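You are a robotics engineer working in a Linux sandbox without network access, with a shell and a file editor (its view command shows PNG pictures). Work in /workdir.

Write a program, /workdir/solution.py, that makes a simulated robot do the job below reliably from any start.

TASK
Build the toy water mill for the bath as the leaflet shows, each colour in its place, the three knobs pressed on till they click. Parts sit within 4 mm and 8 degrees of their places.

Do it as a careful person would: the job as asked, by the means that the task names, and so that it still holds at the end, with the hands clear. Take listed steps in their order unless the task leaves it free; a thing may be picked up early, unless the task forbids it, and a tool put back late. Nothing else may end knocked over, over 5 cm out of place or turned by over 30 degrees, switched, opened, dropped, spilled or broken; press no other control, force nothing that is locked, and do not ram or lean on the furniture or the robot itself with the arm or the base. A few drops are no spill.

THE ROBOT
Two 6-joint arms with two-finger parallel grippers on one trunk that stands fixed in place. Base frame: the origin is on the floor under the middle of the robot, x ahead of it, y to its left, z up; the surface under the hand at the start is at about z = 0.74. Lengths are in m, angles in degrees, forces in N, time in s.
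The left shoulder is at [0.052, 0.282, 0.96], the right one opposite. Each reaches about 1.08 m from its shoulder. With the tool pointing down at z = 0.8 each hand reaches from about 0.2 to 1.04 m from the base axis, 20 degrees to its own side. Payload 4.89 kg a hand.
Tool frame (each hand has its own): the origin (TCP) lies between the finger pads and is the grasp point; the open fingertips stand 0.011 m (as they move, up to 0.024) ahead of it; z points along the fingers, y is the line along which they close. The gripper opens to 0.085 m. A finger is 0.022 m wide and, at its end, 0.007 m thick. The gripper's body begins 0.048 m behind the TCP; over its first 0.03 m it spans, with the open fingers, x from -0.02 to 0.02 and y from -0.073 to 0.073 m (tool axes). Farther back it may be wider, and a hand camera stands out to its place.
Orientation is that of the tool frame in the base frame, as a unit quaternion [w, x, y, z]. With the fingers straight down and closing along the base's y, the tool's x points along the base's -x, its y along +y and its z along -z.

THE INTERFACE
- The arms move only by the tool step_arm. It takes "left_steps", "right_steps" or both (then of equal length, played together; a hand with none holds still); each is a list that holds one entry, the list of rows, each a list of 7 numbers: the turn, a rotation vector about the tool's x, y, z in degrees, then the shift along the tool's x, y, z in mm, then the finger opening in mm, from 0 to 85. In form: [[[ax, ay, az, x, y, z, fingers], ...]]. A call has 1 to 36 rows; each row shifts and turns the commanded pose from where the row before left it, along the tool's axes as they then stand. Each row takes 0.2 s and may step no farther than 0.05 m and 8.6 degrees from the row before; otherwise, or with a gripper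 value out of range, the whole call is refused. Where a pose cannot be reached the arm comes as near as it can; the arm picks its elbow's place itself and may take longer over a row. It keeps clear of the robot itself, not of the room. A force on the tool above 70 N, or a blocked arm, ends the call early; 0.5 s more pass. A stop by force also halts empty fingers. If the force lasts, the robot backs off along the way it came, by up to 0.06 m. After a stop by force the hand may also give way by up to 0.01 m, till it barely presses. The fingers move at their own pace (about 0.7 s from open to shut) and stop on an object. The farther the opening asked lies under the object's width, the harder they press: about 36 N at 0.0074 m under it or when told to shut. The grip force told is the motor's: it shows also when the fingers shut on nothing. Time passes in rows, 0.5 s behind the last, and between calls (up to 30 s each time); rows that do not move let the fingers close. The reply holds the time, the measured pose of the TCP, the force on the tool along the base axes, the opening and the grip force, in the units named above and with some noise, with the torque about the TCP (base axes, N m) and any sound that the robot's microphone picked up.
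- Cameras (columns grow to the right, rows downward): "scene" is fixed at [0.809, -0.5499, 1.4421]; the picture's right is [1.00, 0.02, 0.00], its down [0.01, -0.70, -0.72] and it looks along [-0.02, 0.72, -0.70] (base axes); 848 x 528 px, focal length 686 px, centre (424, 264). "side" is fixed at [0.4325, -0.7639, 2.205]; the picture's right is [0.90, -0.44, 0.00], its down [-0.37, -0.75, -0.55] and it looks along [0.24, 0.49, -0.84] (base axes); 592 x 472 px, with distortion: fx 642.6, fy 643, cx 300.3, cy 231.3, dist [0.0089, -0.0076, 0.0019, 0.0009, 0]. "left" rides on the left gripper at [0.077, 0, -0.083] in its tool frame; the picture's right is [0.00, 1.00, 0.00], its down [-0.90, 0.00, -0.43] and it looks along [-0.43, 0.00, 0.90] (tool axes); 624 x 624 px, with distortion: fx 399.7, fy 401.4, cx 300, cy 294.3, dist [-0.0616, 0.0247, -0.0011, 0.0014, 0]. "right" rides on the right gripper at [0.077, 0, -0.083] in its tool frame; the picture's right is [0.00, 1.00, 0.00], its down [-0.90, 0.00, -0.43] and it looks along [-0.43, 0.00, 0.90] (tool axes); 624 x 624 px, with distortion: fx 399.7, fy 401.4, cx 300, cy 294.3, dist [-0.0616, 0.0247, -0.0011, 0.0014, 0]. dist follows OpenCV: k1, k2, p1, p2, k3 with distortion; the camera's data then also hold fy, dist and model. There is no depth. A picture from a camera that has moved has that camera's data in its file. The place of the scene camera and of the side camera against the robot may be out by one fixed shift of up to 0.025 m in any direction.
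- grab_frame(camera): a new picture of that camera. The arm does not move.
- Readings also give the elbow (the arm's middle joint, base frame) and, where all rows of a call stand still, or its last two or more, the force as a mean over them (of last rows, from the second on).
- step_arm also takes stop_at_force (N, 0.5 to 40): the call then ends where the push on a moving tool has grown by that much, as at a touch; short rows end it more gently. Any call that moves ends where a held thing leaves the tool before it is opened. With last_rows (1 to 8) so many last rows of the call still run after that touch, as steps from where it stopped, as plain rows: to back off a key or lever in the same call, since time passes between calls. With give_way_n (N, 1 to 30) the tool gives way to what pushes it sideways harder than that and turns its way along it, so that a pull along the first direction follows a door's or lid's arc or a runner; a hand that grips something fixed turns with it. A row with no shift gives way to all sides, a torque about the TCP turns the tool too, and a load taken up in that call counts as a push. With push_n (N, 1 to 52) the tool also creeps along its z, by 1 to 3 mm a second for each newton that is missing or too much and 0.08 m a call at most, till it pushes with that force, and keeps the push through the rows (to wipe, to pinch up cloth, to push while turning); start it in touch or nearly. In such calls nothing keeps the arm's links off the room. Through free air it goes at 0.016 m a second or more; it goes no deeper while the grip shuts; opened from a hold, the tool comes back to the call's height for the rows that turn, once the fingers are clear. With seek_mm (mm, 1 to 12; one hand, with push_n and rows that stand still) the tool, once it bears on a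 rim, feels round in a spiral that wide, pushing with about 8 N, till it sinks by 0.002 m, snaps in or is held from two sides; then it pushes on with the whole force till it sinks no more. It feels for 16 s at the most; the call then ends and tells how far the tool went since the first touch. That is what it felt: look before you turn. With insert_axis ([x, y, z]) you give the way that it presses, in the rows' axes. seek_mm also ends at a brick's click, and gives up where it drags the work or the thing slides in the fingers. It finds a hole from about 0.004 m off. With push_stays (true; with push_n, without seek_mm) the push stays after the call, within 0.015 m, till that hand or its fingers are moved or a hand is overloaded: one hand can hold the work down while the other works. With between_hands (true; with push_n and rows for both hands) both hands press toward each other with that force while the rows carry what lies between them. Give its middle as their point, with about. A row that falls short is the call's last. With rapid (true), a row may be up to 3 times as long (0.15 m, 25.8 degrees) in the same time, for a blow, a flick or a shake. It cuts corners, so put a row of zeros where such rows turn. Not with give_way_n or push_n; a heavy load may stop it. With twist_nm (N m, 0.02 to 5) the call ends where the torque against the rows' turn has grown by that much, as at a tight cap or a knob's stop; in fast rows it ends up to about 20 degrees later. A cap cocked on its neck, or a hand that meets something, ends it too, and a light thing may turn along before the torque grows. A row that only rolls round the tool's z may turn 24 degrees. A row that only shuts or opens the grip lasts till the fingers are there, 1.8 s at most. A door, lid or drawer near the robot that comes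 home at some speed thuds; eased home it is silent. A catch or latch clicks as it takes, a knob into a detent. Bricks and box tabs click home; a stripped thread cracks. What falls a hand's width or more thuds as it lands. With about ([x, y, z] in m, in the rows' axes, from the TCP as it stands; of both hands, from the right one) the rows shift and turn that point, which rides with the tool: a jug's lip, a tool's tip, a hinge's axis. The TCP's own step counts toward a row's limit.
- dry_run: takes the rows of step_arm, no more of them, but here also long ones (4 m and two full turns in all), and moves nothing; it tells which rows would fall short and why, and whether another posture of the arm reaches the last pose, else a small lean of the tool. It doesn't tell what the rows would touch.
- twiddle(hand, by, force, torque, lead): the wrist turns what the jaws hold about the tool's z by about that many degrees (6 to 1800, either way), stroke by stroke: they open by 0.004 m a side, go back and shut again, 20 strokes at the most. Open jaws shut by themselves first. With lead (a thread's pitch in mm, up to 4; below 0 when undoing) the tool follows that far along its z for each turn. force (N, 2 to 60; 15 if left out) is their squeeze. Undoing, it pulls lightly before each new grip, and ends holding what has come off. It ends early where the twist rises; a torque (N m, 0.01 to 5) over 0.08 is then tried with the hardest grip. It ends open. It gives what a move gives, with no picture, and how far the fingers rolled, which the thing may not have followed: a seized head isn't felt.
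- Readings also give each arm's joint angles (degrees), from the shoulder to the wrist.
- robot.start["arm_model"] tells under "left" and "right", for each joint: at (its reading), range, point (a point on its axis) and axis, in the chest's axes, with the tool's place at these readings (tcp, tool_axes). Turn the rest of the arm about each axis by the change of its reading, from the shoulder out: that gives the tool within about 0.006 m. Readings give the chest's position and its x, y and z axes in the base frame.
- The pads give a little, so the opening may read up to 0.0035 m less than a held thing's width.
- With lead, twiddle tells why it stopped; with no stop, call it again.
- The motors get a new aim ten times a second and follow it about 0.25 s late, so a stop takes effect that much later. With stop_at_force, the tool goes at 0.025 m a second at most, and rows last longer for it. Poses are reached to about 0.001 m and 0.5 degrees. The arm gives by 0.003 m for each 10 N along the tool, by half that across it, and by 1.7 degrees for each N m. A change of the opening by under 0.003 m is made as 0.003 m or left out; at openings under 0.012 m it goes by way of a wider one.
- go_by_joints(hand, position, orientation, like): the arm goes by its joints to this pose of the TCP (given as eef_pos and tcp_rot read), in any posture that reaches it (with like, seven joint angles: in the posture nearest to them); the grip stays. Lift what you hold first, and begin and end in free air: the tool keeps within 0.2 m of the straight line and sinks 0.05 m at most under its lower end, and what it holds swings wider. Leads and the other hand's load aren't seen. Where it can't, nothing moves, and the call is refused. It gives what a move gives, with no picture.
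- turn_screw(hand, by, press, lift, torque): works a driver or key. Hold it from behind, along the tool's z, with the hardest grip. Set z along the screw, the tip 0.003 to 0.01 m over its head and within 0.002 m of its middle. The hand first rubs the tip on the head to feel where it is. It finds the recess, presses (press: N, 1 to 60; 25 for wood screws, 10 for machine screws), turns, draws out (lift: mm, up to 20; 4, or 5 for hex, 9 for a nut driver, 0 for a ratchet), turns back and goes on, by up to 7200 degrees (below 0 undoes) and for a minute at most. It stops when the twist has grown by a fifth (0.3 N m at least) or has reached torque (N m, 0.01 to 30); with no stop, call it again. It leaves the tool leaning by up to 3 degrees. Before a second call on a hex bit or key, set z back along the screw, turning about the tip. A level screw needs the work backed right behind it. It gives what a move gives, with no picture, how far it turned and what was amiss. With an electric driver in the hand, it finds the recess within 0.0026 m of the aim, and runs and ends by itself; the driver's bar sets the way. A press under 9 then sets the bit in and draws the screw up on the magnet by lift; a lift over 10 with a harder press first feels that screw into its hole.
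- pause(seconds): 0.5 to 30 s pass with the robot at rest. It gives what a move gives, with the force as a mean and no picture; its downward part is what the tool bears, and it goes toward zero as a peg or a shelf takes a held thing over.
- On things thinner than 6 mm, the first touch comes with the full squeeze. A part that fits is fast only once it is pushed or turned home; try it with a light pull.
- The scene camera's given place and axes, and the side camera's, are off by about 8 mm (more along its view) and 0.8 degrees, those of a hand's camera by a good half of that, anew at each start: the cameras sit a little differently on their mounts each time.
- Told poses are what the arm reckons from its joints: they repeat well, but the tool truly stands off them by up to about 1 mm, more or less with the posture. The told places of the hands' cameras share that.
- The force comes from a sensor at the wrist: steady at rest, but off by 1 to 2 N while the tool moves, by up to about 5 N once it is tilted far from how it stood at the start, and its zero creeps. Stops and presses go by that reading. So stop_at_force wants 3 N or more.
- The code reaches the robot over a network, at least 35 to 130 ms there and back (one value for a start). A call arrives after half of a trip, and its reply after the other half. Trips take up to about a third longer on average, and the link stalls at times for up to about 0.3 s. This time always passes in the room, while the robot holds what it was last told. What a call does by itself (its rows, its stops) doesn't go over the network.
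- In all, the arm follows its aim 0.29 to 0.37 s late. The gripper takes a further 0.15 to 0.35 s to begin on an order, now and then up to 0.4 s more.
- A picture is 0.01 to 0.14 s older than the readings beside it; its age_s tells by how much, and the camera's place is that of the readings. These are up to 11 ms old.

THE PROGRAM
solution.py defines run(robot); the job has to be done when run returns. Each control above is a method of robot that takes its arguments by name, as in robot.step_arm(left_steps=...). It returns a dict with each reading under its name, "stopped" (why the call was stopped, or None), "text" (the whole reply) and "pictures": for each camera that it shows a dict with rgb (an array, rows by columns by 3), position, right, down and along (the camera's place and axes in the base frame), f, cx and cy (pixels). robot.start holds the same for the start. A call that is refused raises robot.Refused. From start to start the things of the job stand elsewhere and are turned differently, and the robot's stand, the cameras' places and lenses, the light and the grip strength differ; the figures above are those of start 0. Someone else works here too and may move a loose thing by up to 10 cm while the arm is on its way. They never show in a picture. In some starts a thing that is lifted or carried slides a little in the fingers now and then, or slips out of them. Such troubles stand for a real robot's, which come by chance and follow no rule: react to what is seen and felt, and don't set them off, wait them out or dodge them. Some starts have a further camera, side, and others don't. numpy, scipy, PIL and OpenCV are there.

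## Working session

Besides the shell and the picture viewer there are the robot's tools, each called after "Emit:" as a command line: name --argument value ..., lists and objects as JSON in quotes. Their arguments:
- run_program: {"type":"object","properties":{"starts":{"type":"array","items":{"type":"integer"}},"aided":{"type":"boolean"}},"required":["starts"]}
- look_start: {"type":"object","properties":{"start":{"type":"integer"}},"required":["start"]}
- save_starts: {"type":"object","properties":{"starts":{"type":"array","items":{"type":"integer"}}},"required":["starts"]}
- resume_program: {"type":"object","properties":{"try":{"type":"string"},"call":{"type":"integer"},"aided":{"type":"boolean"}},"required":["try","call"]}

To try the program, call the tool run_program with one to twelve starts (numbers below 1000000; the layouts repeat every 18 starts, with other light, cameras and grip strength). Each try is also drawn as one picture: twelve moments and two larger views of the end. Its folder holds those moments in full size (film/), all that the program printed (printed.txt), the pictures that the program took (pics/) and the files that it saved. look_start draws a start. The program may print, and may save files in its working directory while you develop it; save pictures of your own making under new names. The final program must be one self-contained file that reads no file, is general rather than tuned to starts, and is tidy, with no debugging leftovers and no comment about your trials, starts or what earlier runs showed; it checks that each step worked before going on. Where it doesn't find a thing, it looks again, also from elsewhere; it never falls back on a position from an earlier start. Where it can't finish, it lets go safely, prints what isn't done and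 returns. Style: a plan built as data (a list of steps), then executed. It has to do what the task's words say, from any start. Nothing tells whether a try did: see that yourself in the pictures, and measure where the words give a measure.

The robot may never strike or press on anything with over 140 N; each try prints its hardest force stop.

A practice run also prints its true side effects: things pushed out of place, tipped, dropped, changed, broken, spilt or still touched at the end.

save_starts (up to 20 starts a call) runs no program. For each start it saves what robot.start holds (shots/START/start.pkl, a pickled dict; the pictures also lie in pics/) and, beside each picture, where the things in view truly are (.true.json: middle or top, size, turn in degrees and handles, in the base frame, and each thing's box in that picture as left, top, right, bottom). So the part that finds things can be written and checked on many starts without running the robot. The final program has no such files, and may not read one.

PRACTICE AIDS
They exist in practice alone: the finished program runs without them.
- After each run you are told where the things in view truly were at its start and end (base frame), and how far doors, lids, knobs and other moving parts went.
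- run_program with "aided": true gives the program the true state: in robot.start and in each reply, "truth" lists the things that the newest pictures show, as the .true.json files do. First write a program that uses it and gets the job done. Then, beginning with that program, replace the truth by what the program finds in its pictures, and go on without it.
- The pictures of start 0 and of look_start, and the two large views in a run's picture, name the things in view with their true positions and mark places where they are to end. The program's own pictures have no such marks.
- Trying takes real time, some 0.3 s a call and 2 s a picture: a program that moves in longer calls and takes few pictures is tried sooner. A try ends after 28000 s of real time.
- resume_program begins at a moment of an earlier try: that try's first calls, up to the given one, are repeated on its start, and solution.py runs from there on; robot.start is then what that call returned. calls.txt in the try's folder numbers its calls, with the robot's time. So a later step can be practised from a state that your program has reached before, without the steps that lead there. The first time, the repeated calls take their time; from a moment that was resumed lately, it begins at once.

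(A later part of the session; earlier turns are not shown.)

```bash
cd /workdir; cat src/40_search.py; cat src/50_arm.py
```

```text
# ---------------------------------------------------------------------------------------------
# Calibrating a hand's camera, and finding the parts.
# ---------------------------------------------------------------------------------------------

# The area that is searched, and the span from the table's front edge to as far ahead as a hand can get at a thing.
AREA_CORNER, AREA_CELLS, CELL = np.array([560.0, -560.0]), (200, 445), 3.0
NEAREST, FARTHEST = 580.0, 1085.0
# How far off a first guess at a pose may be: three shifts and three turns.
ON_TABLE, ANYHOW = (8, 8, 0.4, 0.1, 0.1, 8), (6, 6, 6, 10, 10, 10)


def balance_colours(arm, views):
    """Sets the camera's gains so that the table has its usual tint, and learns its warmth from shade to glare."""
    spots = np.mgrid[640:960:4, -250:550:4, TABLE:TABLE + 1].reshape(3, -1).T
    shades = []
    for view in views:
        pixels = view.project(spots)
        columns, rows = np.int32(pixels[view.shows(pixels)]).T
        shades.append(view.rgb[rows, columns][~view.cover(view.hand)[rows, columns]] / 255)
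    shades = np.vstack(shades)
    usual = np.median(shades, 0)
    unlike = norm(unit(shades) - unit(usual))
    arm.gain = np.float32(TABLE_TINT / np.median(shades[unlike < 0.06], 0))
    table = shades[unlike < 0.2]
    groups = np.array_split(table[np.argsort(table[:, 1])], 20)
    arm.table_warmth = np.transpose([(np.median(group[:, 1]), np.median(warmth(group))) for group in groups])


def fit_mount(arm, views, guess):
    """Moves the camera's mount from a guess till the hand's own edges fit; gives the share of them that do."""
    arm.mount = guess
    for reach in (45, 30, 16, 8, 4, 2.5):
        rows = []
        for view in views:
            points, out = hand_edges(view.opening)
            axes = view.tool[:3, :3]
            points = apply(view.tool, points)
            pull, gaps, clearness = measure_edges(view, "dark", reach, points, out @ axes.T)
            twist = np.radians(np.cross(points - view.camera[:3, 3], pull)) @ axes
            rows.append(np.c_[-pull @ axes, -twist, gaps, clearness][view.shows(view.project(points), 4)])
        rows, so_far = np.vstack(rows), step_between(NOMINAL_MOUNT, arm.mount)
        change, residues, _ = robust_step(rows, so_far, (5, 5, 8, 1, 1, 1), reach)
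        arm.mount = moved(arm.mount, change)
    return np.mean((rows[:, 7] > 0.2) & (np.abs(residues) < 1))


def calibrate_mount(arm, views):
    """Finds how the camera sits on the hand; gives the share of the hand's edges that bear it out."""
    fits = [(fit_mount(arm, views, NOMINAL_MOUNT @ shift(z=ahead)), arm.mount) for ahead in (0, -8, 8, -16, 16)]
    return fit_mount(arm, views, max(fits, key=lambda fit: fit[0])[1])


def occupancy(part, views, others, heights):
    """For each height above each cell of the table, how surely the pictures show the part's colour there."""
    total = np.zeros((len(heights), *AREA_CELLS, 2), np.float32)
    for view in views:
        same = [(other.mesh, other.pose) for other in view.around(part, others) if other.colour == part.colour]
        rest = [(other.mesh, other.pose) for other in view.around(part, others) if other.colour != part.colour]
        share = np.where(view.cover(same), 0.5, np.maximum(view.colour(part.colour), 0.45 * view.cover(rest)))
        seen = ~view.cover(view.hand)
        image = cv2.undistort(np.float32(np.dstack([share * seen, seen])), view.lens, view.distortion)
        lens = view.lens @ inverse(view.camera)[:3]
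        for layer, z in zip(total, heights):
            grid = lens @ [[0, CELL, AREA_CORNER[0]], [CELL, 0, AREA_CORNER[1]], [0, 0, TABLE + z], [0, 0, 1]]
            layer += cv2.warpPerspective(image, grid, AREA_CELLS[::-1], flags=cv2.INTER_LINEAR | cv2.WARP_INVERSE_MAP)
    return (total[..., 0] + 0.01) / (total[..., 1] + 0.025)


@lru_cache(maxsize=None)
def probes(mesh):
    """Points on a body's coloured surface, and points of a shell around it."""
    points, coloured = mesh.surface(max(3, round(mesh.radius / 9)))
    random = np.random.default_rng(0)
    cloud = random.uniform(mesh.low - 8, mesh.high + 8, (6000, 3))
    outside = (cloud @ mesh.hull.equations[:, :3].T + mesh.hull.equations[:, 3]).max(1)
    return random.permutation(points[coloured])[:220], cloud[(outside > 3.5) & (outside < 7)][:220]


def table_guesses(volume, inside, shell, poses):
    """Slides each pose over the table to where its inside points are occupied and its shell isn't."""
    margin = int(np.abs(apply_each(poses, shell)).max() / CELL) + 3
    cells = np.argwhere(cv2.dilate(volume.max(0), np.ones((7, 7))) > 0.7)
    volume = np.pad(volume, [(0, 0), (margin, margin), (margin, margin)], constant_values=0.3)
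    strides = np.array(volume.strides) // volume.itemsize

    def mean(at, points):
        offsets = np.int64(np.round(points[points[:, 2] > -1][:, [2, 0, 1]] / CELL)) @ strides
        return volume.ravel()[((at + margin) @ strides[1:])[:, None] + offsets].mean(1)

    found = []
    for pose in poses:
        likely = cells[mean(cells, apply(pose, inside[:10])) > 0.55]
        scores = mean(likely, apply(pose, inside)) - mean(likely, apply(pose, shell))
        for k in np.argsort(-scores)[:max(12, 150 // len(poses))]:
            found.append((scores[k], shift(*(AREA_CORNER + CELL * likely[k]), TABLE) @ pose))
    return [pose for score, pose in sorted(found, key=lambda entry: -entry[0]) if score > 0.12]


def lying_guesses(part, views, others, rest):
    """The poses, lying in this way, at which the part best explains the pictures' colours."""
    inside, shell = probes(part.mesh)
    volume = occupancy(part, views, others, np.arange(0, apply(rest, shell)[:, 2].max() + CELL, CELL))
    still = part.shape.turned and abs(rest[2, 2]) > 0.99
    spins = turns(Z, 1 if still else int(np.clip(1.3 * part.mesh.radius, 24, 120)))
    best = []
    for pose in table_guesses(volume, inside, shell, spins @ rest):
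        if all(mismatch(part.shape, pose, other) > 4 + 0.2 * part.mesh.radius for other in best):
            best.append(pose)
        if len(best) == 4:
            break
    return best


def free_guesses(part, views, others):
    """Poses on or against other parts that explain the pictures' colours, bred from random ones."""
    mesh, random = part.mesh, np.random.default_rng(0)
    volume = occupancy(part, views, others, np.arange(0, 240, CELL)).transpose(1, 2, 0)
    corner, (inside, shell) = np.r_[AREA_CORNER, TABLE], probes(mesh)

    def mean(middles, spins, points):
        places = (middles[:, None] + (points - mesh.middle) @ spins.transpose(0, 2, 1) - corner) / CELL
        return ndimage.map_coordinates(volume, np.moveaxis(places, -1, 0), order=0, cval=0.3).mean(1)

    dense = ndimage.uniform_filter(volume, 3) + ndimage.uniform_filter(volume, int(min(mesh.radius, 35) / 2))
    peaks = np.argwhere((dense == ndimage.maximum_filter(dense, 11)) & (dense > 1.1))
    peaks, found = corner + CELL * peaks[np.argsort(-dense[tuple(peaks.T)])], []
    props = [(other.kind, other.points(8)) for other in others]
    props = np.vstack([points[points[:, 2] < TABLE + 15] if kind == "leaflet" else points for kind, points in props])
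    for peak in peaks[KDTree(props).query(peaks)[0] < mesh.radius + 10][:6].repeat(2, axis=0):
        middles, spins = np.tile(peak, (30, 1)), Rotation.random(30, random).as_matrix()
        for spread in np.geomspace(1, 0.04, 9):
            change = Rotation.from_rotvec(random.normal(0, spread, (600, 3))).as_matrix()
            middles = middles.repeat(20, axis=0) + random.normal(0, spread * mesh.radius / 2, (600, 3))
            spins = change @ spins.repeat(20, axis=0)
            scores = mean(middles, spins, inside) - mean(middles, spins, shell)
            best = np.argsort(-scores)[:30]
            middles, spins = middles[best], spins[best]
        pose = shift(*(middles[0] - spins[0] @ mesh.middle))
        pose[:3, :3] = spins[0]
        found.append((scores.max(), pose))
    best = [pose for score, pose in sorted(found, key=lambda entry: -entry[0])[:4] if score > 0.1]
    return best + [part.levelled(pose, [rest])[0] for pose in best[:3] for rest in part.shape.rests]


def is_possible(part, pose, others):
    """Whether the part could lie at this pose: in reach, and not sunk into the table or into another part."""
    points = apply(pose, probes(part.mesh)[0])
    sunk, eyes = points[:, 2] < TABLE - 3, points.mean(0) + np.outer([-500, 500], Z)
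    for other in others:
        sunk |= np.all([other.mesh.cast(other.pose, eye, unit(points - eye))[0] < norm(points - eye) - 2
                        for eye in eyes], 0)
    return sunk.mean() < 0.15 and NEAREST < points[:, 0].mean() < FARTHEST


def find(part, views, others, fallen=False, hints=()):
    """Looks for the part upright on the table or, if it may have fallen, anywhere. Gives its fit, or None."""
    fits = {}

    def attempt(pose, freedom):
        if freedom is ANYHOW:
            pose = fit_part(part, pose, views, others, ANYHOW, (20,)).pose
        fit = fit_part(part, pose, views, others, freedom, (12, 6, 2.5))
        if is_possible(part, fit.pose, others):
            merit = fit.support * np.sqrt(fit.count) * coverage(part, fit.pose, views, others)
            fits[merit * (1 if freedom is ON_TABLE else 0.9)] = fit

    def leader():
        return [fits[max(fits)].pose] if fits else []

    for rest in part.shape.rests if fallen else part.shape.rests[:1]:
        for pose in lying_guesses(part, views, others, rest):
            attempt(pose, ON_TABLE)
    for pose in leader():
        attempt(turned_round(part, pose), ON_TABLE)
    if fallen:
        for pose in [*hints, *free_guesses(part, views, others), *leader()]:
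            attempt(pose, ANYHOW)
        for pose, tilt in itertools.product([*hints, *leader()], level(circle(25, 5), 0)):
            attempt(moved(pose, np.r_[0, 0, 0, tilt], apply(pose, part.mesh.middle)), ANYHOW)
    return fits[max(fits)] if fits and confirmed(part, fits[max(fits)], views, others) else None


def find_leaflet(leaflet, base, views):
    """The pose of the leaflet behind the base, from the white edge along its foot; None if it isn't seen."""
    along = np.random.default_rng(0).uniform(-0.5, 0.5, 120) * LEAFLET_WIDTH
    inside = np.c_[along, np.full(120, 4), np.zeros(120)]
    ends = np.c_[np.sign(along) * (LEAFLET_WIDTH / 2 + 8) + along / 10, inside[:, 1:]]
    shell = np.vstack([inside - 8 * Y, ends[:30]])
    poses = np.array([turn(Z, yaw) for yaw in range(-140, -40)])
    white = occupancy(leaflet, views, [], [0])
    white[:, AREA_CORNER[0] + CELL * np.arange(AREA_CELLS[0]) < base.middle[0]] = 0
    return next(iter(table_guesses(white, inside, shell, poses)), None)


def turned_round(part, pose):
    return moved(pose, np.r_[0, 0, 0, 180 * Z], apply(pose, part.mesh.middle))


def buoy_peg_relief(views, pose):
    """How much the pictures change across the base's buoy peg, were the base at this pose."""
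    points, changes = apply(pose, Mesh([peg(*BUOY_PEG)]).surface(1.5)[0]), []
    for view in views:
        pixels = view.project(points)
        if view.shows(pixels, 3).all() and sample(view.colour("blue"), pixels[None]).mean() > 0.9:
            slopes = np.hypot(*np.gradient(np.log(view.hsv[2] + 0.05)))
            changes.append(sample(slopes, pixels[None]).mean())
    return np.median(changes) if changes else 0.0


def shows_hole(knob, pose, views):
    """Whether the pictures bear out a dark hole in the foot of a knob at this pose."""
    contrasts = []
    for view in views:
        hole, rim = (view.project(apply(pose, level(circle(radius, 12), 0)))[None] for radius in (4.3, 9.2))
        if sample(view.colour(knob.colour), rim).mean() > 0.6:
            contrasts.append(np.median(1 - sample(view.hsv[2], hole) / (sample(view.hsv[2], rim) + 0.01)))
    return sum(contrasts) > 0.08 * len(contrasts)


def knob_pose(knob, views, others):
    """How a knob lies. Its outline is much the same upright and upside down, so there the hole decides."""
    tilts = [np.eye(4), turn(Y, 180), *turns(Z, 8) @ turn(Y, 90)]
    poses = shift(*knob.middle) @ tilts @ shift(*-knob.mesh.middle)
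    freedom = 2, 2, 2, 4, 4, 15
    upright, inverted, *lying = (fit_part(knob, pose, views, others, freedom, (6, 3, 2.5)) for pose in poses)
    standing = inverted if shows_hole(knob, inverted.pose, views) else upright
    return max(standing, *lying, key=lambda fit: fit.support).pose


def mismatch(shape, pose, other):
    """How far two poses of a shape lie apart, at its worst corner and but for its symmetry."""
    corners = shape.mesh.corners
    return norm(apply_each(pose @ shape.twins, corners) - apply(other, corners)).max(1).min()


# ---------------------------------------------------------------------------------------------
# An arm: its reach and its moves.
# ---------------------------------------------------------------------------------------------

class Chain:
    """An arm's kinematics, for many postures at once."""
    JOINTS = [0, 1, 3, 4, 5, 6]
    ELBOW, PITCH, ROLL = 2, 4, 5

    def __init__(self, start, side):
        model = start["arm_model"][side]
        chest = np.eye(4)
        chest[:3, :3], chest[:3, 3] = np.transpose(start["chest axes"]), 1000 * np.array(start["chest position"])
        self.angles, self.ranges, points, axes = (np.array(model[key], float)[self.JOINTS]
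                                                  for key in ("at", "range", "point", "axis"))
        self.points, self.axes = apply(chest, 1000 * points), unit(axes @ chest[:3, :3].T)
        self.tcp = apply(chest, 1000 * np.array(model["tcp"]))
        self.tool_axes = chest[:3, :3] @ np.transpose(model["tool_axes"])

    def forward(self, angles):
        """The TCP, the tool's axes, and each joint's point and axis."""
        spin, offset = np.tile(np.eye(3), (len(angles), 1, 1)), np.zeros((len(angles), 3))
        points, axes = [], []
        for point, axis, change in zip(self.points, self.axes, np.radians(angles - self.angles).T):
            points.append(spin @ point + offset)
            axes.append(spin @ axis)
            cross = np.cross(np.eye(3), axis)
            sine, cosine = np.sin(change)[:, None, None], np.cos(change)[:, None, None]
            spin = spin @ (np.eye(3) + sine * cross + (1 - cosine) * (cross @ cross))
            offset = points[-1] - spin @ point
        return spin @ self.tcp + offset, spin @ self.tool_axes, np.stack(points, 1), np.stack(axes, 1)

    def solve(self, poses):
        """The joint angles for tool poses, and which poses are in easy reach."""
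        lever = 300.0
        angles, active = np.tile(self.angles, (len(poses), 1)), np.arange(len(poses))
        for _ in range(22):
            tcp, tool_axes, points, axes = self.forward(angles[active])
            twist = Rotation.from_matrix(poses[active, :3, :3] @ tool_axes.transpose(0, 2, 1)).as_rotvec()
            error = np.c_[poses[active, :3, 3] - tcp, lever * twist]
            rates = np.concatenate([np.cross(axes, tcp[:, None] - points), lever * axes], -1)
            change = np.linalg.solve(rates @ rates.transpose(0, 2, 1) + 50 * np.eye(6), rates @ error[..., None])
            angles[active] += np.clip(np.degrees(change[..., 0]), -25, 25)
            angles[:, self.ELBOW] = np.maximum(angles[:, self.ELBOW], 8)
            active = active[norm(error) > 0.5]
            if not len(active):
                break
        easy = np.all((angles > self.ranges[:, 0] + 12) & (angles < self.ranges[:, 1] - 8), 1)
        easy &= np.abs(angles[:, self.PITCH] - 90) < 62
        easy[active] = False
        return angles, easy

    def wrist(self, angles):
        """Points along the middle of the forearm and the wrist."""
        elbow, forearm_end, wrist = self.forward(angles)[2].transpose(1, 0, 2)[2:5]
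        return np.stack([(elbow + forearm_end) / 2, forearm_end, wrist], 1)


def path(start, waypoints, stride, arc=8):
    """Poses at most a stride and an arc apart along straight legs; the wrist never winds round its far side."""
    poses = []
    for end in waypoints:
        first, last = (step_between(DOWN, pose) for pose in (start, end))
        count = int(np.ceil(max(norm(last[:3] - first[:3]) / stride, norm(last[3:] - first[3:]) / arc) - 1e-3))
        poses += [moved(DOWN, first + (last - first) * k / count) for k in range(1, count + 1)]
        start = end
    return np.array(poses or [start])


class Arm:
    """One arm with its hand and camera. The aim is the pose last commanded."""

    def __init__(self, robot, side):
        self.robot, self.side, self.chain = robot, side, Chain(robot.start, side)
        self.mount, self.gain, self.table_warmth = NOMINAL_MOUNT, np.ones(3, np.float32), None
        self.clicks = 0
        self.read(robot.start)
        self.aim, self.opening = self.pose, 85.0

    def read(self, reply):
        w, *vector = reply[f"{self.side}_tcp_rot"]
        self.pose = shift(*1000 * np.array(reply[f"{self.side}_eef_pos"]))
        self.pose[:3, :3] = Rotation.from_quat([*vector, w]).as_matrix()
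        self.width = 1000 * reply[f"{self.side}_grip_width"]
        self.force = np.array(reply.get(f"{self.side}_mean force") or reply[f"{self.side}_wrist_force"])
        self.stopped = reply["stopped"]
        self.listen(reply)

    def listen(self, reply):
        self.clicks += "snap" in reply["text"] or "click" in reply["text"]

    def move(self, waypoints, stride=35.0, opening=None, **options):
        """Goes through the waypoints and tells whether it came to their end."""
        self.opening = self.opening if opening is None else float(np.clip(opening, 0, 85))
        poses = path(self.aim, waypoints, stride)
        for first in range(0, len(poses), 33):
            leg = [self.aim, *poses[first:first + 33]]
            rows = [self.row(inverse(before) @ after) for before, after in zip(leg, leg[1:])]
            rows += [self.row(np.eye(4))] * 2 * (first + 33 >= len(poses))
            self.read(self.robot.step_arm(**{f"{self.side}_steps": [rows]}, **options))
            self.aim = leg[-1]
            miss = step_between(self.aim, self.pose)
            if self.stopped or norm(miss[:3]) > 42 or norm(miss[3:]) > 5:
                self.aim = nearest_on(leg, self.pose)
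                return False
        return True

    def row(self, step):
        step = step_between(np.eye(4), step)
        return [*step[3:].tolist(), *step[:3].tolist(), self.opening]

    def reaches(self, pose):
        return self.chain.solve(pose[None])[1][0]

    def grip(self, opening):
        self.opening = float(np.clip(opening, 0, 85))
        self.read(self.robot.step_arm(**{f"{self.side}_steps": [[self.row(np.eye(4))]]}))

    def trust_readings(self):
        """In free air the tool stands about where it was sent, so a lasting difference is the aim's fault."""
        miss = step_between(self.aim, self.pose)
        self.aim = moved(self.aim, miss * ramp(np.abs(miss), -1.5, 2))

    def look(self):
        reply = self.robot.grab_frame(camera=self.side)
        self.listen(reply)
        picture = reply["pictures"][self.side]
        axes = np.transpose([picture["right"], picture["down"], picture["along"]])
        tool = self.pose.copy()
        tool[:3, :3] = Rotation.from_matrix(axes @ NOMINAL_MOUNT[:3, :3].T).as_matrix()
        return View(picture, tool, self, self.width)


def nearest_on(poses, pose):
    """The pose on a path that lies nearest to the given one."""
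    fine = np.array([poses[0], *path(poses[0], poses, 0.25, 0.25)])
    turns_off = norm((fine[:, :3, :3] - pose[:3, :3]).reshape(-1, 9))
    return fine[np.argmin(norm(fine[:, :3, 3] - pose[:3, 3]) + 30 * turns_off)]
```

```bash
cd /workdir; sed -n '849,862p;905,984p;1030,1052p;1100,1122p;1170,1192p;1238,1274p' runs/020_start56/out.txt | grep -v -E "fit (base|red wheel|yellow|orange|purple|green|pink|spinner|small|buoy|long|short)" | cut -c1-170
```

```text
PERFORM left white knob call 266 real 1289
TAKE white knob left cost 1.6 w 22 bite 5.5 8/0>7/0 real 1290
  #267 t683 l n20  [769.4 178.5 879.5] F [-0.87, 0.13, -0.11] w 34.0  g-p [-0.  -0.6 -0.9]
  #268 LOOK left pic 90
    fit white knob v1 41/44 cov 1.00 at [772.1 177.5 750.4] d [ 0.28 -0.35  0.    0.   -0.    3.16] 
  #269 t689 l n7 6 [770.1 176.9 768.1] F [-1.06, -0.09, 0.21] w 34.0  g-p [-0.5  0.5  0.5]
  #270 LOOK left pic 91
    fit white knob v1 29/60 cov 0.81 at [772.5 176.8 750.4] d [ 0.37 -0.7   0.01 -0.   -0.   -0.09] 
  #271 t692 l n1  [770.1 176.9 768.2] F [-1.07, -0.18, 0.4] w 22.0 
INSERT  real 1300
  #272 t695 l n9  [770.1 176.8 789. ] F [-1.04, 0.59, -0.37] w 22.0  g-p [-0.5  0.6  1.1]
  #273 t698 l n14  [843.6 231.6 977.5] F [-0.9, -0.3, -0.5] w 14.8 heard: thud stopped in row 11 (left hand): the held thing left the tool; the commanded pose is now the 
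PRINT Trouble: the white knob slipped out of the fingers
SURVEY  real 1307
  #295 t764 l n10  [823.3 345.5 872.8] F [-0.62, 0.95, 0.92] w 85.2  g-p [ 0.3  0.7 -0. ]
  #296 LOOK left pic 101
    find white knob ('82/111', array([802.2, 298.7, 751. ]), array([ 0.61,  0.06, -0.79]), '') 4.5s
    fit white knob v3 43/120 cov 0.85 at [802.6 300.9 753.1] d [ 0.41  2.2   2.16  0.87  5.86 -1.31] 
    fit white knob v3 56/108 cov 0.84 at [801.2 300.7 748.9] d [-1.05  2.   -2.06 -3.96 -3.35 -8.42] 
    fit white knob v3 54/121 cov 0.86 at [801.8 298.9 750.6] d [-0.37  0.18 -0.32 -0.68 -1.89  0.67] 
    fit white knob v3 68/117 cov 0.85 at [802.9 301.6 752.8] d [ 0.63  2.84  1.8  -1.61  1.57  1.08] 
    fit white knob v3 47/122 cov 0.87 at [800.7 300.4 755.3] d [-1.56  1.68  4.38  2.14 -0.52  5.79] 
    fit white knob v3 54/116 cov 0.85 at [800.1 301.9 752.9] d [ -2.12   3.2    1.97  -0.64  -1.17 -10.98] 
    fit white knob v3 44/115 cov 0.88 at [799.1 299.4 753. ] d [-3.07  0.73  2.04  0.64 -1.41 14.02] 
    fit white knob v3 72/121 cov 0.90 at [799.8 299.  752.8] d [-2.41  0.29  1.87 -2.3   3.71 -5.19] 
    fit white knob v3 51/110 cov 0.85 at [802.3 298.5 751.2] d [  0.05  -0.17   0.21  -2.51   0.83 -24.  ] 
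    fit white knob v3 61/117 cov 0.85 at [802.2 298.9 750.6] d [ -0.05   0.2   -0.32   1.86   0.51 -11.62] 
PERFORM left white knob call 296 real 1367
MAKE_WAY  real 1367
TAKE large funnel left cost 3.5 w 56 bite 16 7/-12>7/-27 real 1370
  #297 t777 l n20  [770.5 343.2 870.4] F [-0.78, 0.75, 0.01] w 68.0  g-p [-0.1 -0.1  0.1]
  #298 LOOK left pic 102
    fit large funnel v1 93/93 cov 0.91 at [771.1 342.3 762. ] d [ 0.18 -0.7   0.04 -0.    0.01 -0.3 ] 
  #299 t782 l n6 6 [770.5 342.  781.7] F [-0.5, 0.11, 0.29] w 68.0  g-p [0.1 0.4 0.3]
  #300 LOOK left pic 103
    fit large funnel v1 108/124 cov 0.84 at [771.2 341.9 762.1] d [ 0.13 -0.36  0.09 -0.   -0.   -0.27] 
  #301 t785 l n1  [770.5 342.  782. ] F [-0.47, 0.04, 0.46] w 55.6 
PUT_DOWN  real 1383
  #302 t788 l n9  [770.7 342.  803.4] F [-1.16, -0.04, -0.61] w 55.6  g-p [-0.1  0.4  0.2]
  #303 t793 l n21  [674.1 -49.9 803.2] F [-0.99, 0.81, -0.26] w 55.6  g-p [0.3 0.2 0.4]
  #304 LOOK left pic 104
    held large funnel 79/102 d [ 0.16  0.07 -0.27 -0.13 -0.39 -0.01] 
  #305 t797 l n4 6 [674.  -49.6 791.3] F [-1.09, 0.64, 0.2] w 55.6  g-p [ 0.3 -0.2 -0.4]
  #306 t800 l n10 5 [674.  -49.9 782. ] F [-1.95, 0.66, 4.25] w 55.6  g-p [ 0.3  0.1 -2.1]
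RELEASE  real 1399
  #307 t802 l n1  [673.9 -49.9 782. ] F [-1.19, 0.32, 0.46] w 64.8 
  #308 t804 l n9  [673.8 -49.4 877.3] F [-1.1, 1.13, -0.04] w 64.8  g-p [ 0.5 -0.4 -0.2]
PRINT Trouble: the white knob couldn't be grasped as it lay
SURVEY  real 1403
  #309 t808 l n14  [709.9 170.  990.4] F [-1.06, 0.26, -0.47] w 85.2  g-p [ 0.1  0.  -0.4]
  #310 LOOK left pic 105
  #311 t811 l n8  [ 810.2  189.9 1019.9] F [-1.73, 0.48, 0.03] w 45.2  g-p [-0.2  0.1  0.1]
  #312 LOOK left pic 106
  #313 t815 l n11  [ 809.5  390.3 1020. ] F [-1.66, -0.85, -0.79] w 85.2  g-p [ 0.5 -0.3  0. ]
  #314 LOOK left pic 107
  #315 t818 l n8  [700.  429.8 990.4] F [-0.64, 0.07, -0.33] w 45.2  g-p [ 0.   0.2 -0.4]
  #316 LOOK left pic 108
  #317 t822 l n11  [ 519.8  500.3 1040.3] F [-1.16, 0.08, -0.19] w 45.2  g-p [ 0.2 -0.3 -0.3]
  #318 t827 r n20  [ 701.2 -129.7  990.5] F [0.06, -0.05, -0.03] w 85.2  g-p [-1.2 -0.3 -0.5]
  #319 LOOK right pic 109
  #320 t830 r n7  [ 809.3 -150.3 1020.6] F [0.32, 0.19, 0.53] w 45.2  g-p [ 0.7  0.3 -0.6]
  #321 LOOK right pic 110
  #322 t833 r n10  [ 800.   -30.5 1019.7] F [0.06, -0.94, 0.2] w 85.2  g-p [0.  0.5 0.3]
  #323 LOOK right pic 111
    check red wheel True v7 58/77 cov 0.76 off [ 0.46  0.6  -1.13] 
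    check yellow wheel True v7 54/56 cov 0.92 off [ 0.31  0.73 -0.29] 
    check buoy True v7 132/132 cov 0.59 off [-0.18 -0.17 -0.75] 
    check left orange pillar True v7 99/101 cov 0.55 off [-0.66  0.14  0.72] 
    check middle orange pillar True v7 66/72 cov 0.58 off [-0.07  0.25 -1.76] 
    check purple pillar True v7 83/92 cov 0.75 off [0.77 0.7  0.53] 
    check long bridge True v7 447/467 cov 0.87 off [ 0.36 -0.8  -0.42] 
    check pink wheel True v7 66/78 cov 0.84 off [-0.65  0.04 -0.1 ] 
    check spinner True v7 41/45 cov 0.41 off [-0.66 -0.93 -0.77] 
    check small funnel True v7 59/63 cov 0.82 off [-0.26  0.53 -0.85] 
    check red knob True v7 89/92 cov 0.78 off [-0.45 -0.48  0.59] 
    check left green pillar True v7 166/169 cov 0.80 off [-0.23 -0.6   0.85] 
    check middle green pillar True v7 153/160 cov 0.74 off [-0.44  0.48  1.21] 
    check short bridge True v7 410/420 cov 0.93 off [ 0.85 -0.2   0.06] 
    fit large funnel v7 95/104 cov 0.85 at [674.5 -48.7 761.7] d [-0.47  1.3  -0.26 -0.01  0.   -0.71] 
    fit sieve v7 60/60 cov 1.00 at [711.1 474.  753. ] d [ 0.03 -0.05  0.05 -0.   -0.   14.14] 
    fit white knob v7 122/150 cov 0.96 at [743.7  94.7 750.2] d [-0.07 -0.16 -0.16  0.   -0.   -4.59] 
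    fit white knob v7 76/121 cov 0.89 at [800.4 301.  752.8] d [ 0.54  2.03  0.   -0.    0.   -5.83] 
PERFORM left white knob call 323 real 1430
TAKE white knob left cost 15.7 w 22 bite 0 -48/-146>38/-0 real 1450
  #324 t863 r n26  [ 520.5 -480.  1040.3] F [0.02, -0.3, 0.04] w 85.2  g-p [-0.5  0.  -0.3]
  #325 t869 l n27  [785.4 290.8 881.5] F [-3.0, -3.87, -1.82] w 33.2  g-p [ 0.4  0.2 -0.2]
  #326 LOOK left pic 112
    fit white knob v1 26/44 cov 0.93 at [799.4 300.9 752.8] d [-0.96 -0.16 -0.03  0.   -0.   -7.06] 
  #327 t876 l n7 6 [783.7 293.1 768.8] F [-3.04, -3.16, -1.25] w 33.2  g-p [ 0.  -0.4  0.2]
  #328 LOOK left pic 113
    fit white knob v1 7/58 cov 0.51 at [798.8 300.4 752.8] d [-0.55 -0.49 -0.02  0.    0.    0.09] 
PRINT Trouble: the white knob isn't between the fingers
SURVEY  real 1471
    find white knob ('88/115', array([802.5, 298.8, 751.4]), array([ 0.2 ,  0.59, -0.78]), '') 3.9s
    fit white knob v3 62/131 cov 0.84 at [800.5 300.6 754.5] d [-1.97  1.8   3.11 -1.54 -0.64  1.42] 
    fit white knob v3 48/118 cov 0.80 at [801.3 299.4 750.2] d [-1.22  0.61 -1.25 -2.63 -2.9  -4.91] 
    fit white knob v3 61/116 cov 0.81 at [803.1 301.  753.7] d [ 0.58  2.17  2.25  1.22 -1.21 19.68] 
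    fit white knob v3 74/122 cov 0.81 at [803.2 301.7 752.6] d [ 0.67  2.9   1.22 -0.51  1.34 -6.76] 
    fit white knob v3 47/121 cov 0.83 at [800.2 300.1 754.9] d [-2.34  1.26  3.45  0.74 -0.81  5.24] 
    fit white knob v3 53/119 cov 0.79 at [800.2 301.5 750.9] d [-2.27  2.75 -0.51 -1.63 -1.23 -7.68] 
    fit white knob v3 72/120 cov 0.87 at [799.3 299.3 753.7] d [-3.18  0.45  2.27 -0.09  0.22 19.29] 
    fit white knob v3 82/117 cov 0.85 at [799.6 299.1 753.3] d [-2.9   0.31  1.84 -1.9   2.27 -6.57] 
    fit white knob v3 52/113 cov 0.78 at [802.2 298.5 751.3] d [-0.32 -0.33 -0.14 -1.71  0.4  -8.95] 
    fit white knob v3 67/124 cov 0.80 at [802.3 298.9 750.7] d [ -0.21   0.09  -0.76   2.14   0.55 -11.26] 
PERFORM left white knob call 352 real 1532
TAKE white knob right cost 16.9 w 22 bite 0 35/38>-53/-60 real 1539
  #353 t966 l n22  [ 519.7  499.7 1039.9] F [-0.7, 0.48, -0.51] w 85.2  g-p [0.3 0.3 0.1]
  #354 t974 r n33  [758.2 206.2 955.7] F [-0.3, -0.7, 0.5] w 33.6 
  #355 t976 r n7  [787.2 290.9 945.6] F [-0.14, -1.25, 0.28] w 33.6  g-p [ 2.  -0.1  1.7]
  #356 LOOK right pic 124
    fit white knob v1 34/49 cov 0.94 at [800.3 297.8 753.3] d [ 0.67 -1.33  0.01 -0.    0.   17.43] 
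  #357 t986 r n10 6 [793.4 286.4 772.8] F [-0.44, -1.32, 1.16] w 33.6  g-p [-0.6  0.3  0.4]
  #358 LOOK right pic 125
    fit white knob v1 10/46 cov 0.12 at [800.2 296.5 753.1] d [-0.03 -1.26 -0.2  -0.    0.    0.22] 
PRINT Trouble: the white knob isn't between the fingers
SURVEY  real 1559
    find white knob ('87/124', array([800.3, 301.4, 755.5]), array([0.59, 0.13, 0.8 ]), '') 3.5s
    fit white knob v3 76/128 cov 0.84 at [800.1 301.6 754.8] d [-0.2   0.25 -0.71 -6.47 -3.78 -4.15] 
    fit white knob v3 49/113 cov 0.83 at [800.4 300.8 750.9] d [ 0.12 -0.63 -4.63  0.45  1.71 -6.28] 
    fit white knob v3 63/123 cov 0.84 at [802.9 300.7 754. ] d [ 2.62 -0.69 -1.54  2.11 -4.77 14.08] 
    fit white knob v3 67/123 cov 0.84 at [802.7 301.6 753. ] d [ 2.34  0.17 -2.49 -3.94  3.48  1.48] 
    fit white knob v3 55/122 cov 0.86 at [800.2 300.1 755.4] d [-0.1  -1.26 -0.12  2.99  0.99 -0.45] 
    fit white knob v3 57/122 cov 0.85 at [799.5 302.2 755.4] d [-0.78  0.78 -0.09 -0.37  0.04 -9.97] 
    fit white knob v3 62/118 cov 0.87 at [799.1 299.1 754. ] d [-1.19 -2.26 -1.56  0.82 -1.17 19.97] 
    fit white knob v3 74/116 cov 0.87 at [799.6 299.  753.7] d [-0.72 -2.38 -1.82 -2.5   2.52 -0.32] 
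    fit white knob v3 65/112 cov 0.88 at [799.8 298.8 753.9] d [ -0.51  -2.63  -1.6   -3.02   1.14 -36.12] 
    fit white knob v3 66/125 cov 0.85 at [801.5 298.9 751.7] d [  1.15  -2.51  -3.86   0.34  -0.25 -13.82] 
PERFORM left white knob call 384 real 1621
TAKE white knob right cost 17.0 w 22 bite 0 34/45>-53/-60 real 1628
  #385 t1082 l n22  [ 520.3  499.9 1039.4] F [-0.5, 0.16, -0.72] w 85.2  g-p [-0.3  0.1  0.6]
  #386 t1090 r n33  [759.6 205.9 960.8] F [-0.7, -1.2, 0.2] w 34.4 
  #387 t1092 r n7  [789.2 289.8 951.6] F [-0.08, -1.36, 1.14] w 34.4  g-p [ 1.  -0.  -0.6]
  #388 LOOK right pic 136
    fit white knob v1 36/50 cov 0.90 at [800.9 297.5 753.7] d [ 1.26 -1.56 -0.   -0.   -0.   16.42] 
  #389 t1101 r n10 6 [794.5 286.3 774.2] F [-0.23, -1.67, 1.41] w 34.4  g-p [-0.  -0.4 -0.4]
  #390 LOOK right pic 137
    fit white knob v1 9/48 cov 0.16 at [800.8 296.8 753.6] d [-0.02 -0.66 -0.08  0.   -0.   -0.02] 
PRINT Trouble: the white knob isn't between the fingers
SURVEY  real 1649
    find white knob ('91/131', array([799.2, 298.8, 754.1]), array([ 0.51, -0.8 ,  0.32]), '') 3.5s
    fit white knob v3 73/130 cov 0.87 at [800.2 301.4 754.5] d [ 1.    2.56  0.4  -1.49 -2.24 -0.7 ] 
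    fit white knob v3 53/115 cov 0.86 at [801.7 298.4 751.4] d [ 2.51 -0.44 -2.7  -2.25 -2.7   2.72] 
    fit white knob v3 51/120 cov 0.87 at [802.2 298.6 751.8] d [ 2.99 -0.26 -2.34  0.98 -1.29 12.41] 
    fit white knob v3 83/119 cov 0.87 at [802.7 301.5 752.5] d [ 3.46  2.64 -1.62 -3.31  3.03  0.23] 
    fit white knob v3 53/122 cov 0.87 at [800.3 300.4 755.4] d [ 1.09  1.61  1.22  2.69 -0.15  2.25] 
    fit white knob v3 57/124 cov 0.88 at [800.5 301.1 755.3] d [ 1.3   2.33  1.19  1.26  1.83 -4.8 ] 
    fit white knob v3 54/117 cov 0.91 at [799.  299.2 753.5] d [-0.26  0.34 -0.68  0.15 -0.27 23.63] 
    fit white knob v3 79/121 cov 0.90 at [799.5 298.8 753.4] d [ 0.31 -0.01 -0.74 -2.67  2.48 -0.31] 
    fit white knob v3 71/125 cov 0.89 at [799.9 298.8 753.4] d [  0.64   0.03  -0.75  -2.85   2.53 -30.72] 
    fit white knob v3 70/119 cov 0.86 at [802.1 298.8 750.5] d [  2.91   0.    -3.64   4.86   2.8  -12.51] 
PERFORM left white knob call 416 real 1712
TAKE white knob left cost 19.1 w 22 bite 2.5 -15/45>40/14 real 1719
  #417 t1199 l n29  [804.3 307.4 945. ] F [-0.54, 1.38, -0.2] w 33.6  g-p [-0.3  0.1  0.2]
  #418 LOOK left pic 148
    fit white knob v1 26/35 cov 0.94 at [801.2 302.  750.7] d [-1.44  0.56  0.02 -0.    0.   -7.48] 
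  #419 t1208 l n8 6 [802.4 307.7 771.5] F [-0.59, 1.2, 0.59] w 33.6  g-p [ 0.9  0.1 -0.1]
  #420 LOOK left pic 149
    fit white knob v1 22/55 cov 0.89 at [801.7 302.  750.7] d [ 0.49 -0.03  0.05 -0.    0.   -0.19] 
  #421 t1210 l n1  [802.4 307.8 771.9] F [-0.32, 1.38, 0.73] w 26.8 
  #422 t1212 l n1  [802.3 307.7 770.8] F [-0.29, 1.47, 0.72] w 33.2 
PRINT Trouble: the fingers missed the white knob
SURVEY  real 1736
    find white knob ('96/118', array([801.7, 299.1, 751.4]), array([ 0.3 , -0.55, -0.78]), '') 3.3s
    fit white knob v3 59/125 cov 0.84 at [799.9 300.9 754.6] d [-1.78  1.78  3.15 -3.89 -1.53 -3.89] 
    fit white knob v3 52/111 cov 0.82 at [801.7 298.7 751.6] d [ 0.05 -0.47  0.19 -0.86 -3.12 -4.57] 
    fit white knob v3 63/120 cov 0.82 at [802.3 301.4 753.7] d [ 0.69  2.23  2.28  1.41 -2.17 16.82] 
    fit white knob v3 83/122 cov 0.83 at [802.2 301.9 752.7] d [ 0.59  2.78  1.27 -1.78  1.61  1.1 ] 
    fit white knob v3 51/121 cov 0.85 at [799.6 300.6 753.9] d [-2.11  1.44  2.51  0.4  -0.24  8.16] 
    fit white knob v3 62/121 cov 0.82 at [799.6 302.4 754.1] d [ -2.01   3.33   2.71  -2.69  -0.87 -10.47] 
    fit white knob v3 67/116 cov 0.86 at [798.7 299.5 753.8] d [-2.98  0.38  2.44  0.61 -1.61 18.27] 
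    fit white knob v3 83/123 cov 0.86 at [799.2 299.3 753.5] d [-2.49  0.16  2.1  -2.06  2.44  1.02] 
    fit white knob v3 59/120 cov 0.82 at [801.2 298.3 751. ] d [-0.49 -0.82 -0.38 -1.72 -0.62  4.64] 
    fit white knob v3 78/125 cov 0.81 at [801.6 299.3 750.4] d [ -0.06   0.16  -1.02   2.25  -0.02 -12.46] 
PERFORM left white knob call 446 real 1791
TAKE white knob left cost 5.1 w 21 bite 5.5 17/-44>17/-81 real 1797
  #447 t1294 l n14  [798.3 306.  872.3] F [-0.8, 1.31, -0.1] w 32.8  g-p [ 0.1 -0.4 -0.5]
  #448 LOOK left pic 160
    fit white knob v1 25/45 cov 0.84 at [802.6 300.9 750.7] d [ 0.37 -1.04  0.02  0.   -0.   10.69] 
  #449 t1300 l n7 6 [798.7 303.6 768.9] F [-0.56, -0.08, -0.62] w 32.8  g-p [-0.6  0.2 -0.2]
  #450 LOOK left pic 161
    fit white knob v1 27/47 cov 0.65 at [806.3 299.2 751. ] d [ 3.7  -1.64  0.33 -0.   -0.    0.01] 
  #451 t1302 l n1  [798.7 303.6 769. ] F [-0.61, -0.24, -0.62] w 21.6 
PUT_DOWN  real 1810
  #452 t1305 l n9  [798.6 303.6 801.3] F [-1.11, 0.1, -0.81] w 21.6  g-p [-0.5  0.2 -0.5]
  #453 t1312 l n29  [808.2 -86.8 791.8] F [-0.67, 0.73, 0.08] w 21.6  g-p [ 0.5  0.5 -1.1]
  #454 LOOK left pic 162
    held white knob 6/26 d [0. 0. 0. 0. 0. 0.] 
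  #455 t1314 l n3 6 [808.3 -86.4 807.7] F [-0.59, 0.51, -0.78] w 21.6  g-p [ 0.4  0.1 -0.1]
  #456 t1322 l n30 5 [808.6 -86.7 767.7] F [-0.78, 0.71, 1.28] w 21.6  g-p [ 0.1  0.4 -1.1]
RELEASE  real 1830
  #457 t1323 l n1  [808.5 -86.6 766.5] F [-0.72, 0.8, 0.63] w 29.2 
  #458 t1326 l n9  [809.1 -86.7 884.5] F [-1.15, 1.32, -0.09] w 29.2  g-p [-0.4  0.4 -0.5]
TAKE white knob right cost 15.0 w 22 bite 4 -15/9>40/14 real 1840
  #459 t1340 l n33  [ 520.5  500.5 1039.9] F [-0.23, 0.04, -0.81] w 29.2  g-p [-0.5 -0.5  0.1]
  #460 t1346 r n25  [815.1 -96.  876.9] F [-0.52, -0.63, 0.37] w 34.0  g-p [ 0.  -0.3 -0.1]
  #461 LOOK right pic 163
    fit white knob v1 26/43 cov 0.89 at [810.5 -88.7 750.7] d [ 0.49  6.34 -0.01  0.   -0.   -9.82] 
PRINT Trouble: the white knob isn't where it was
SURVEY  real 1851
```

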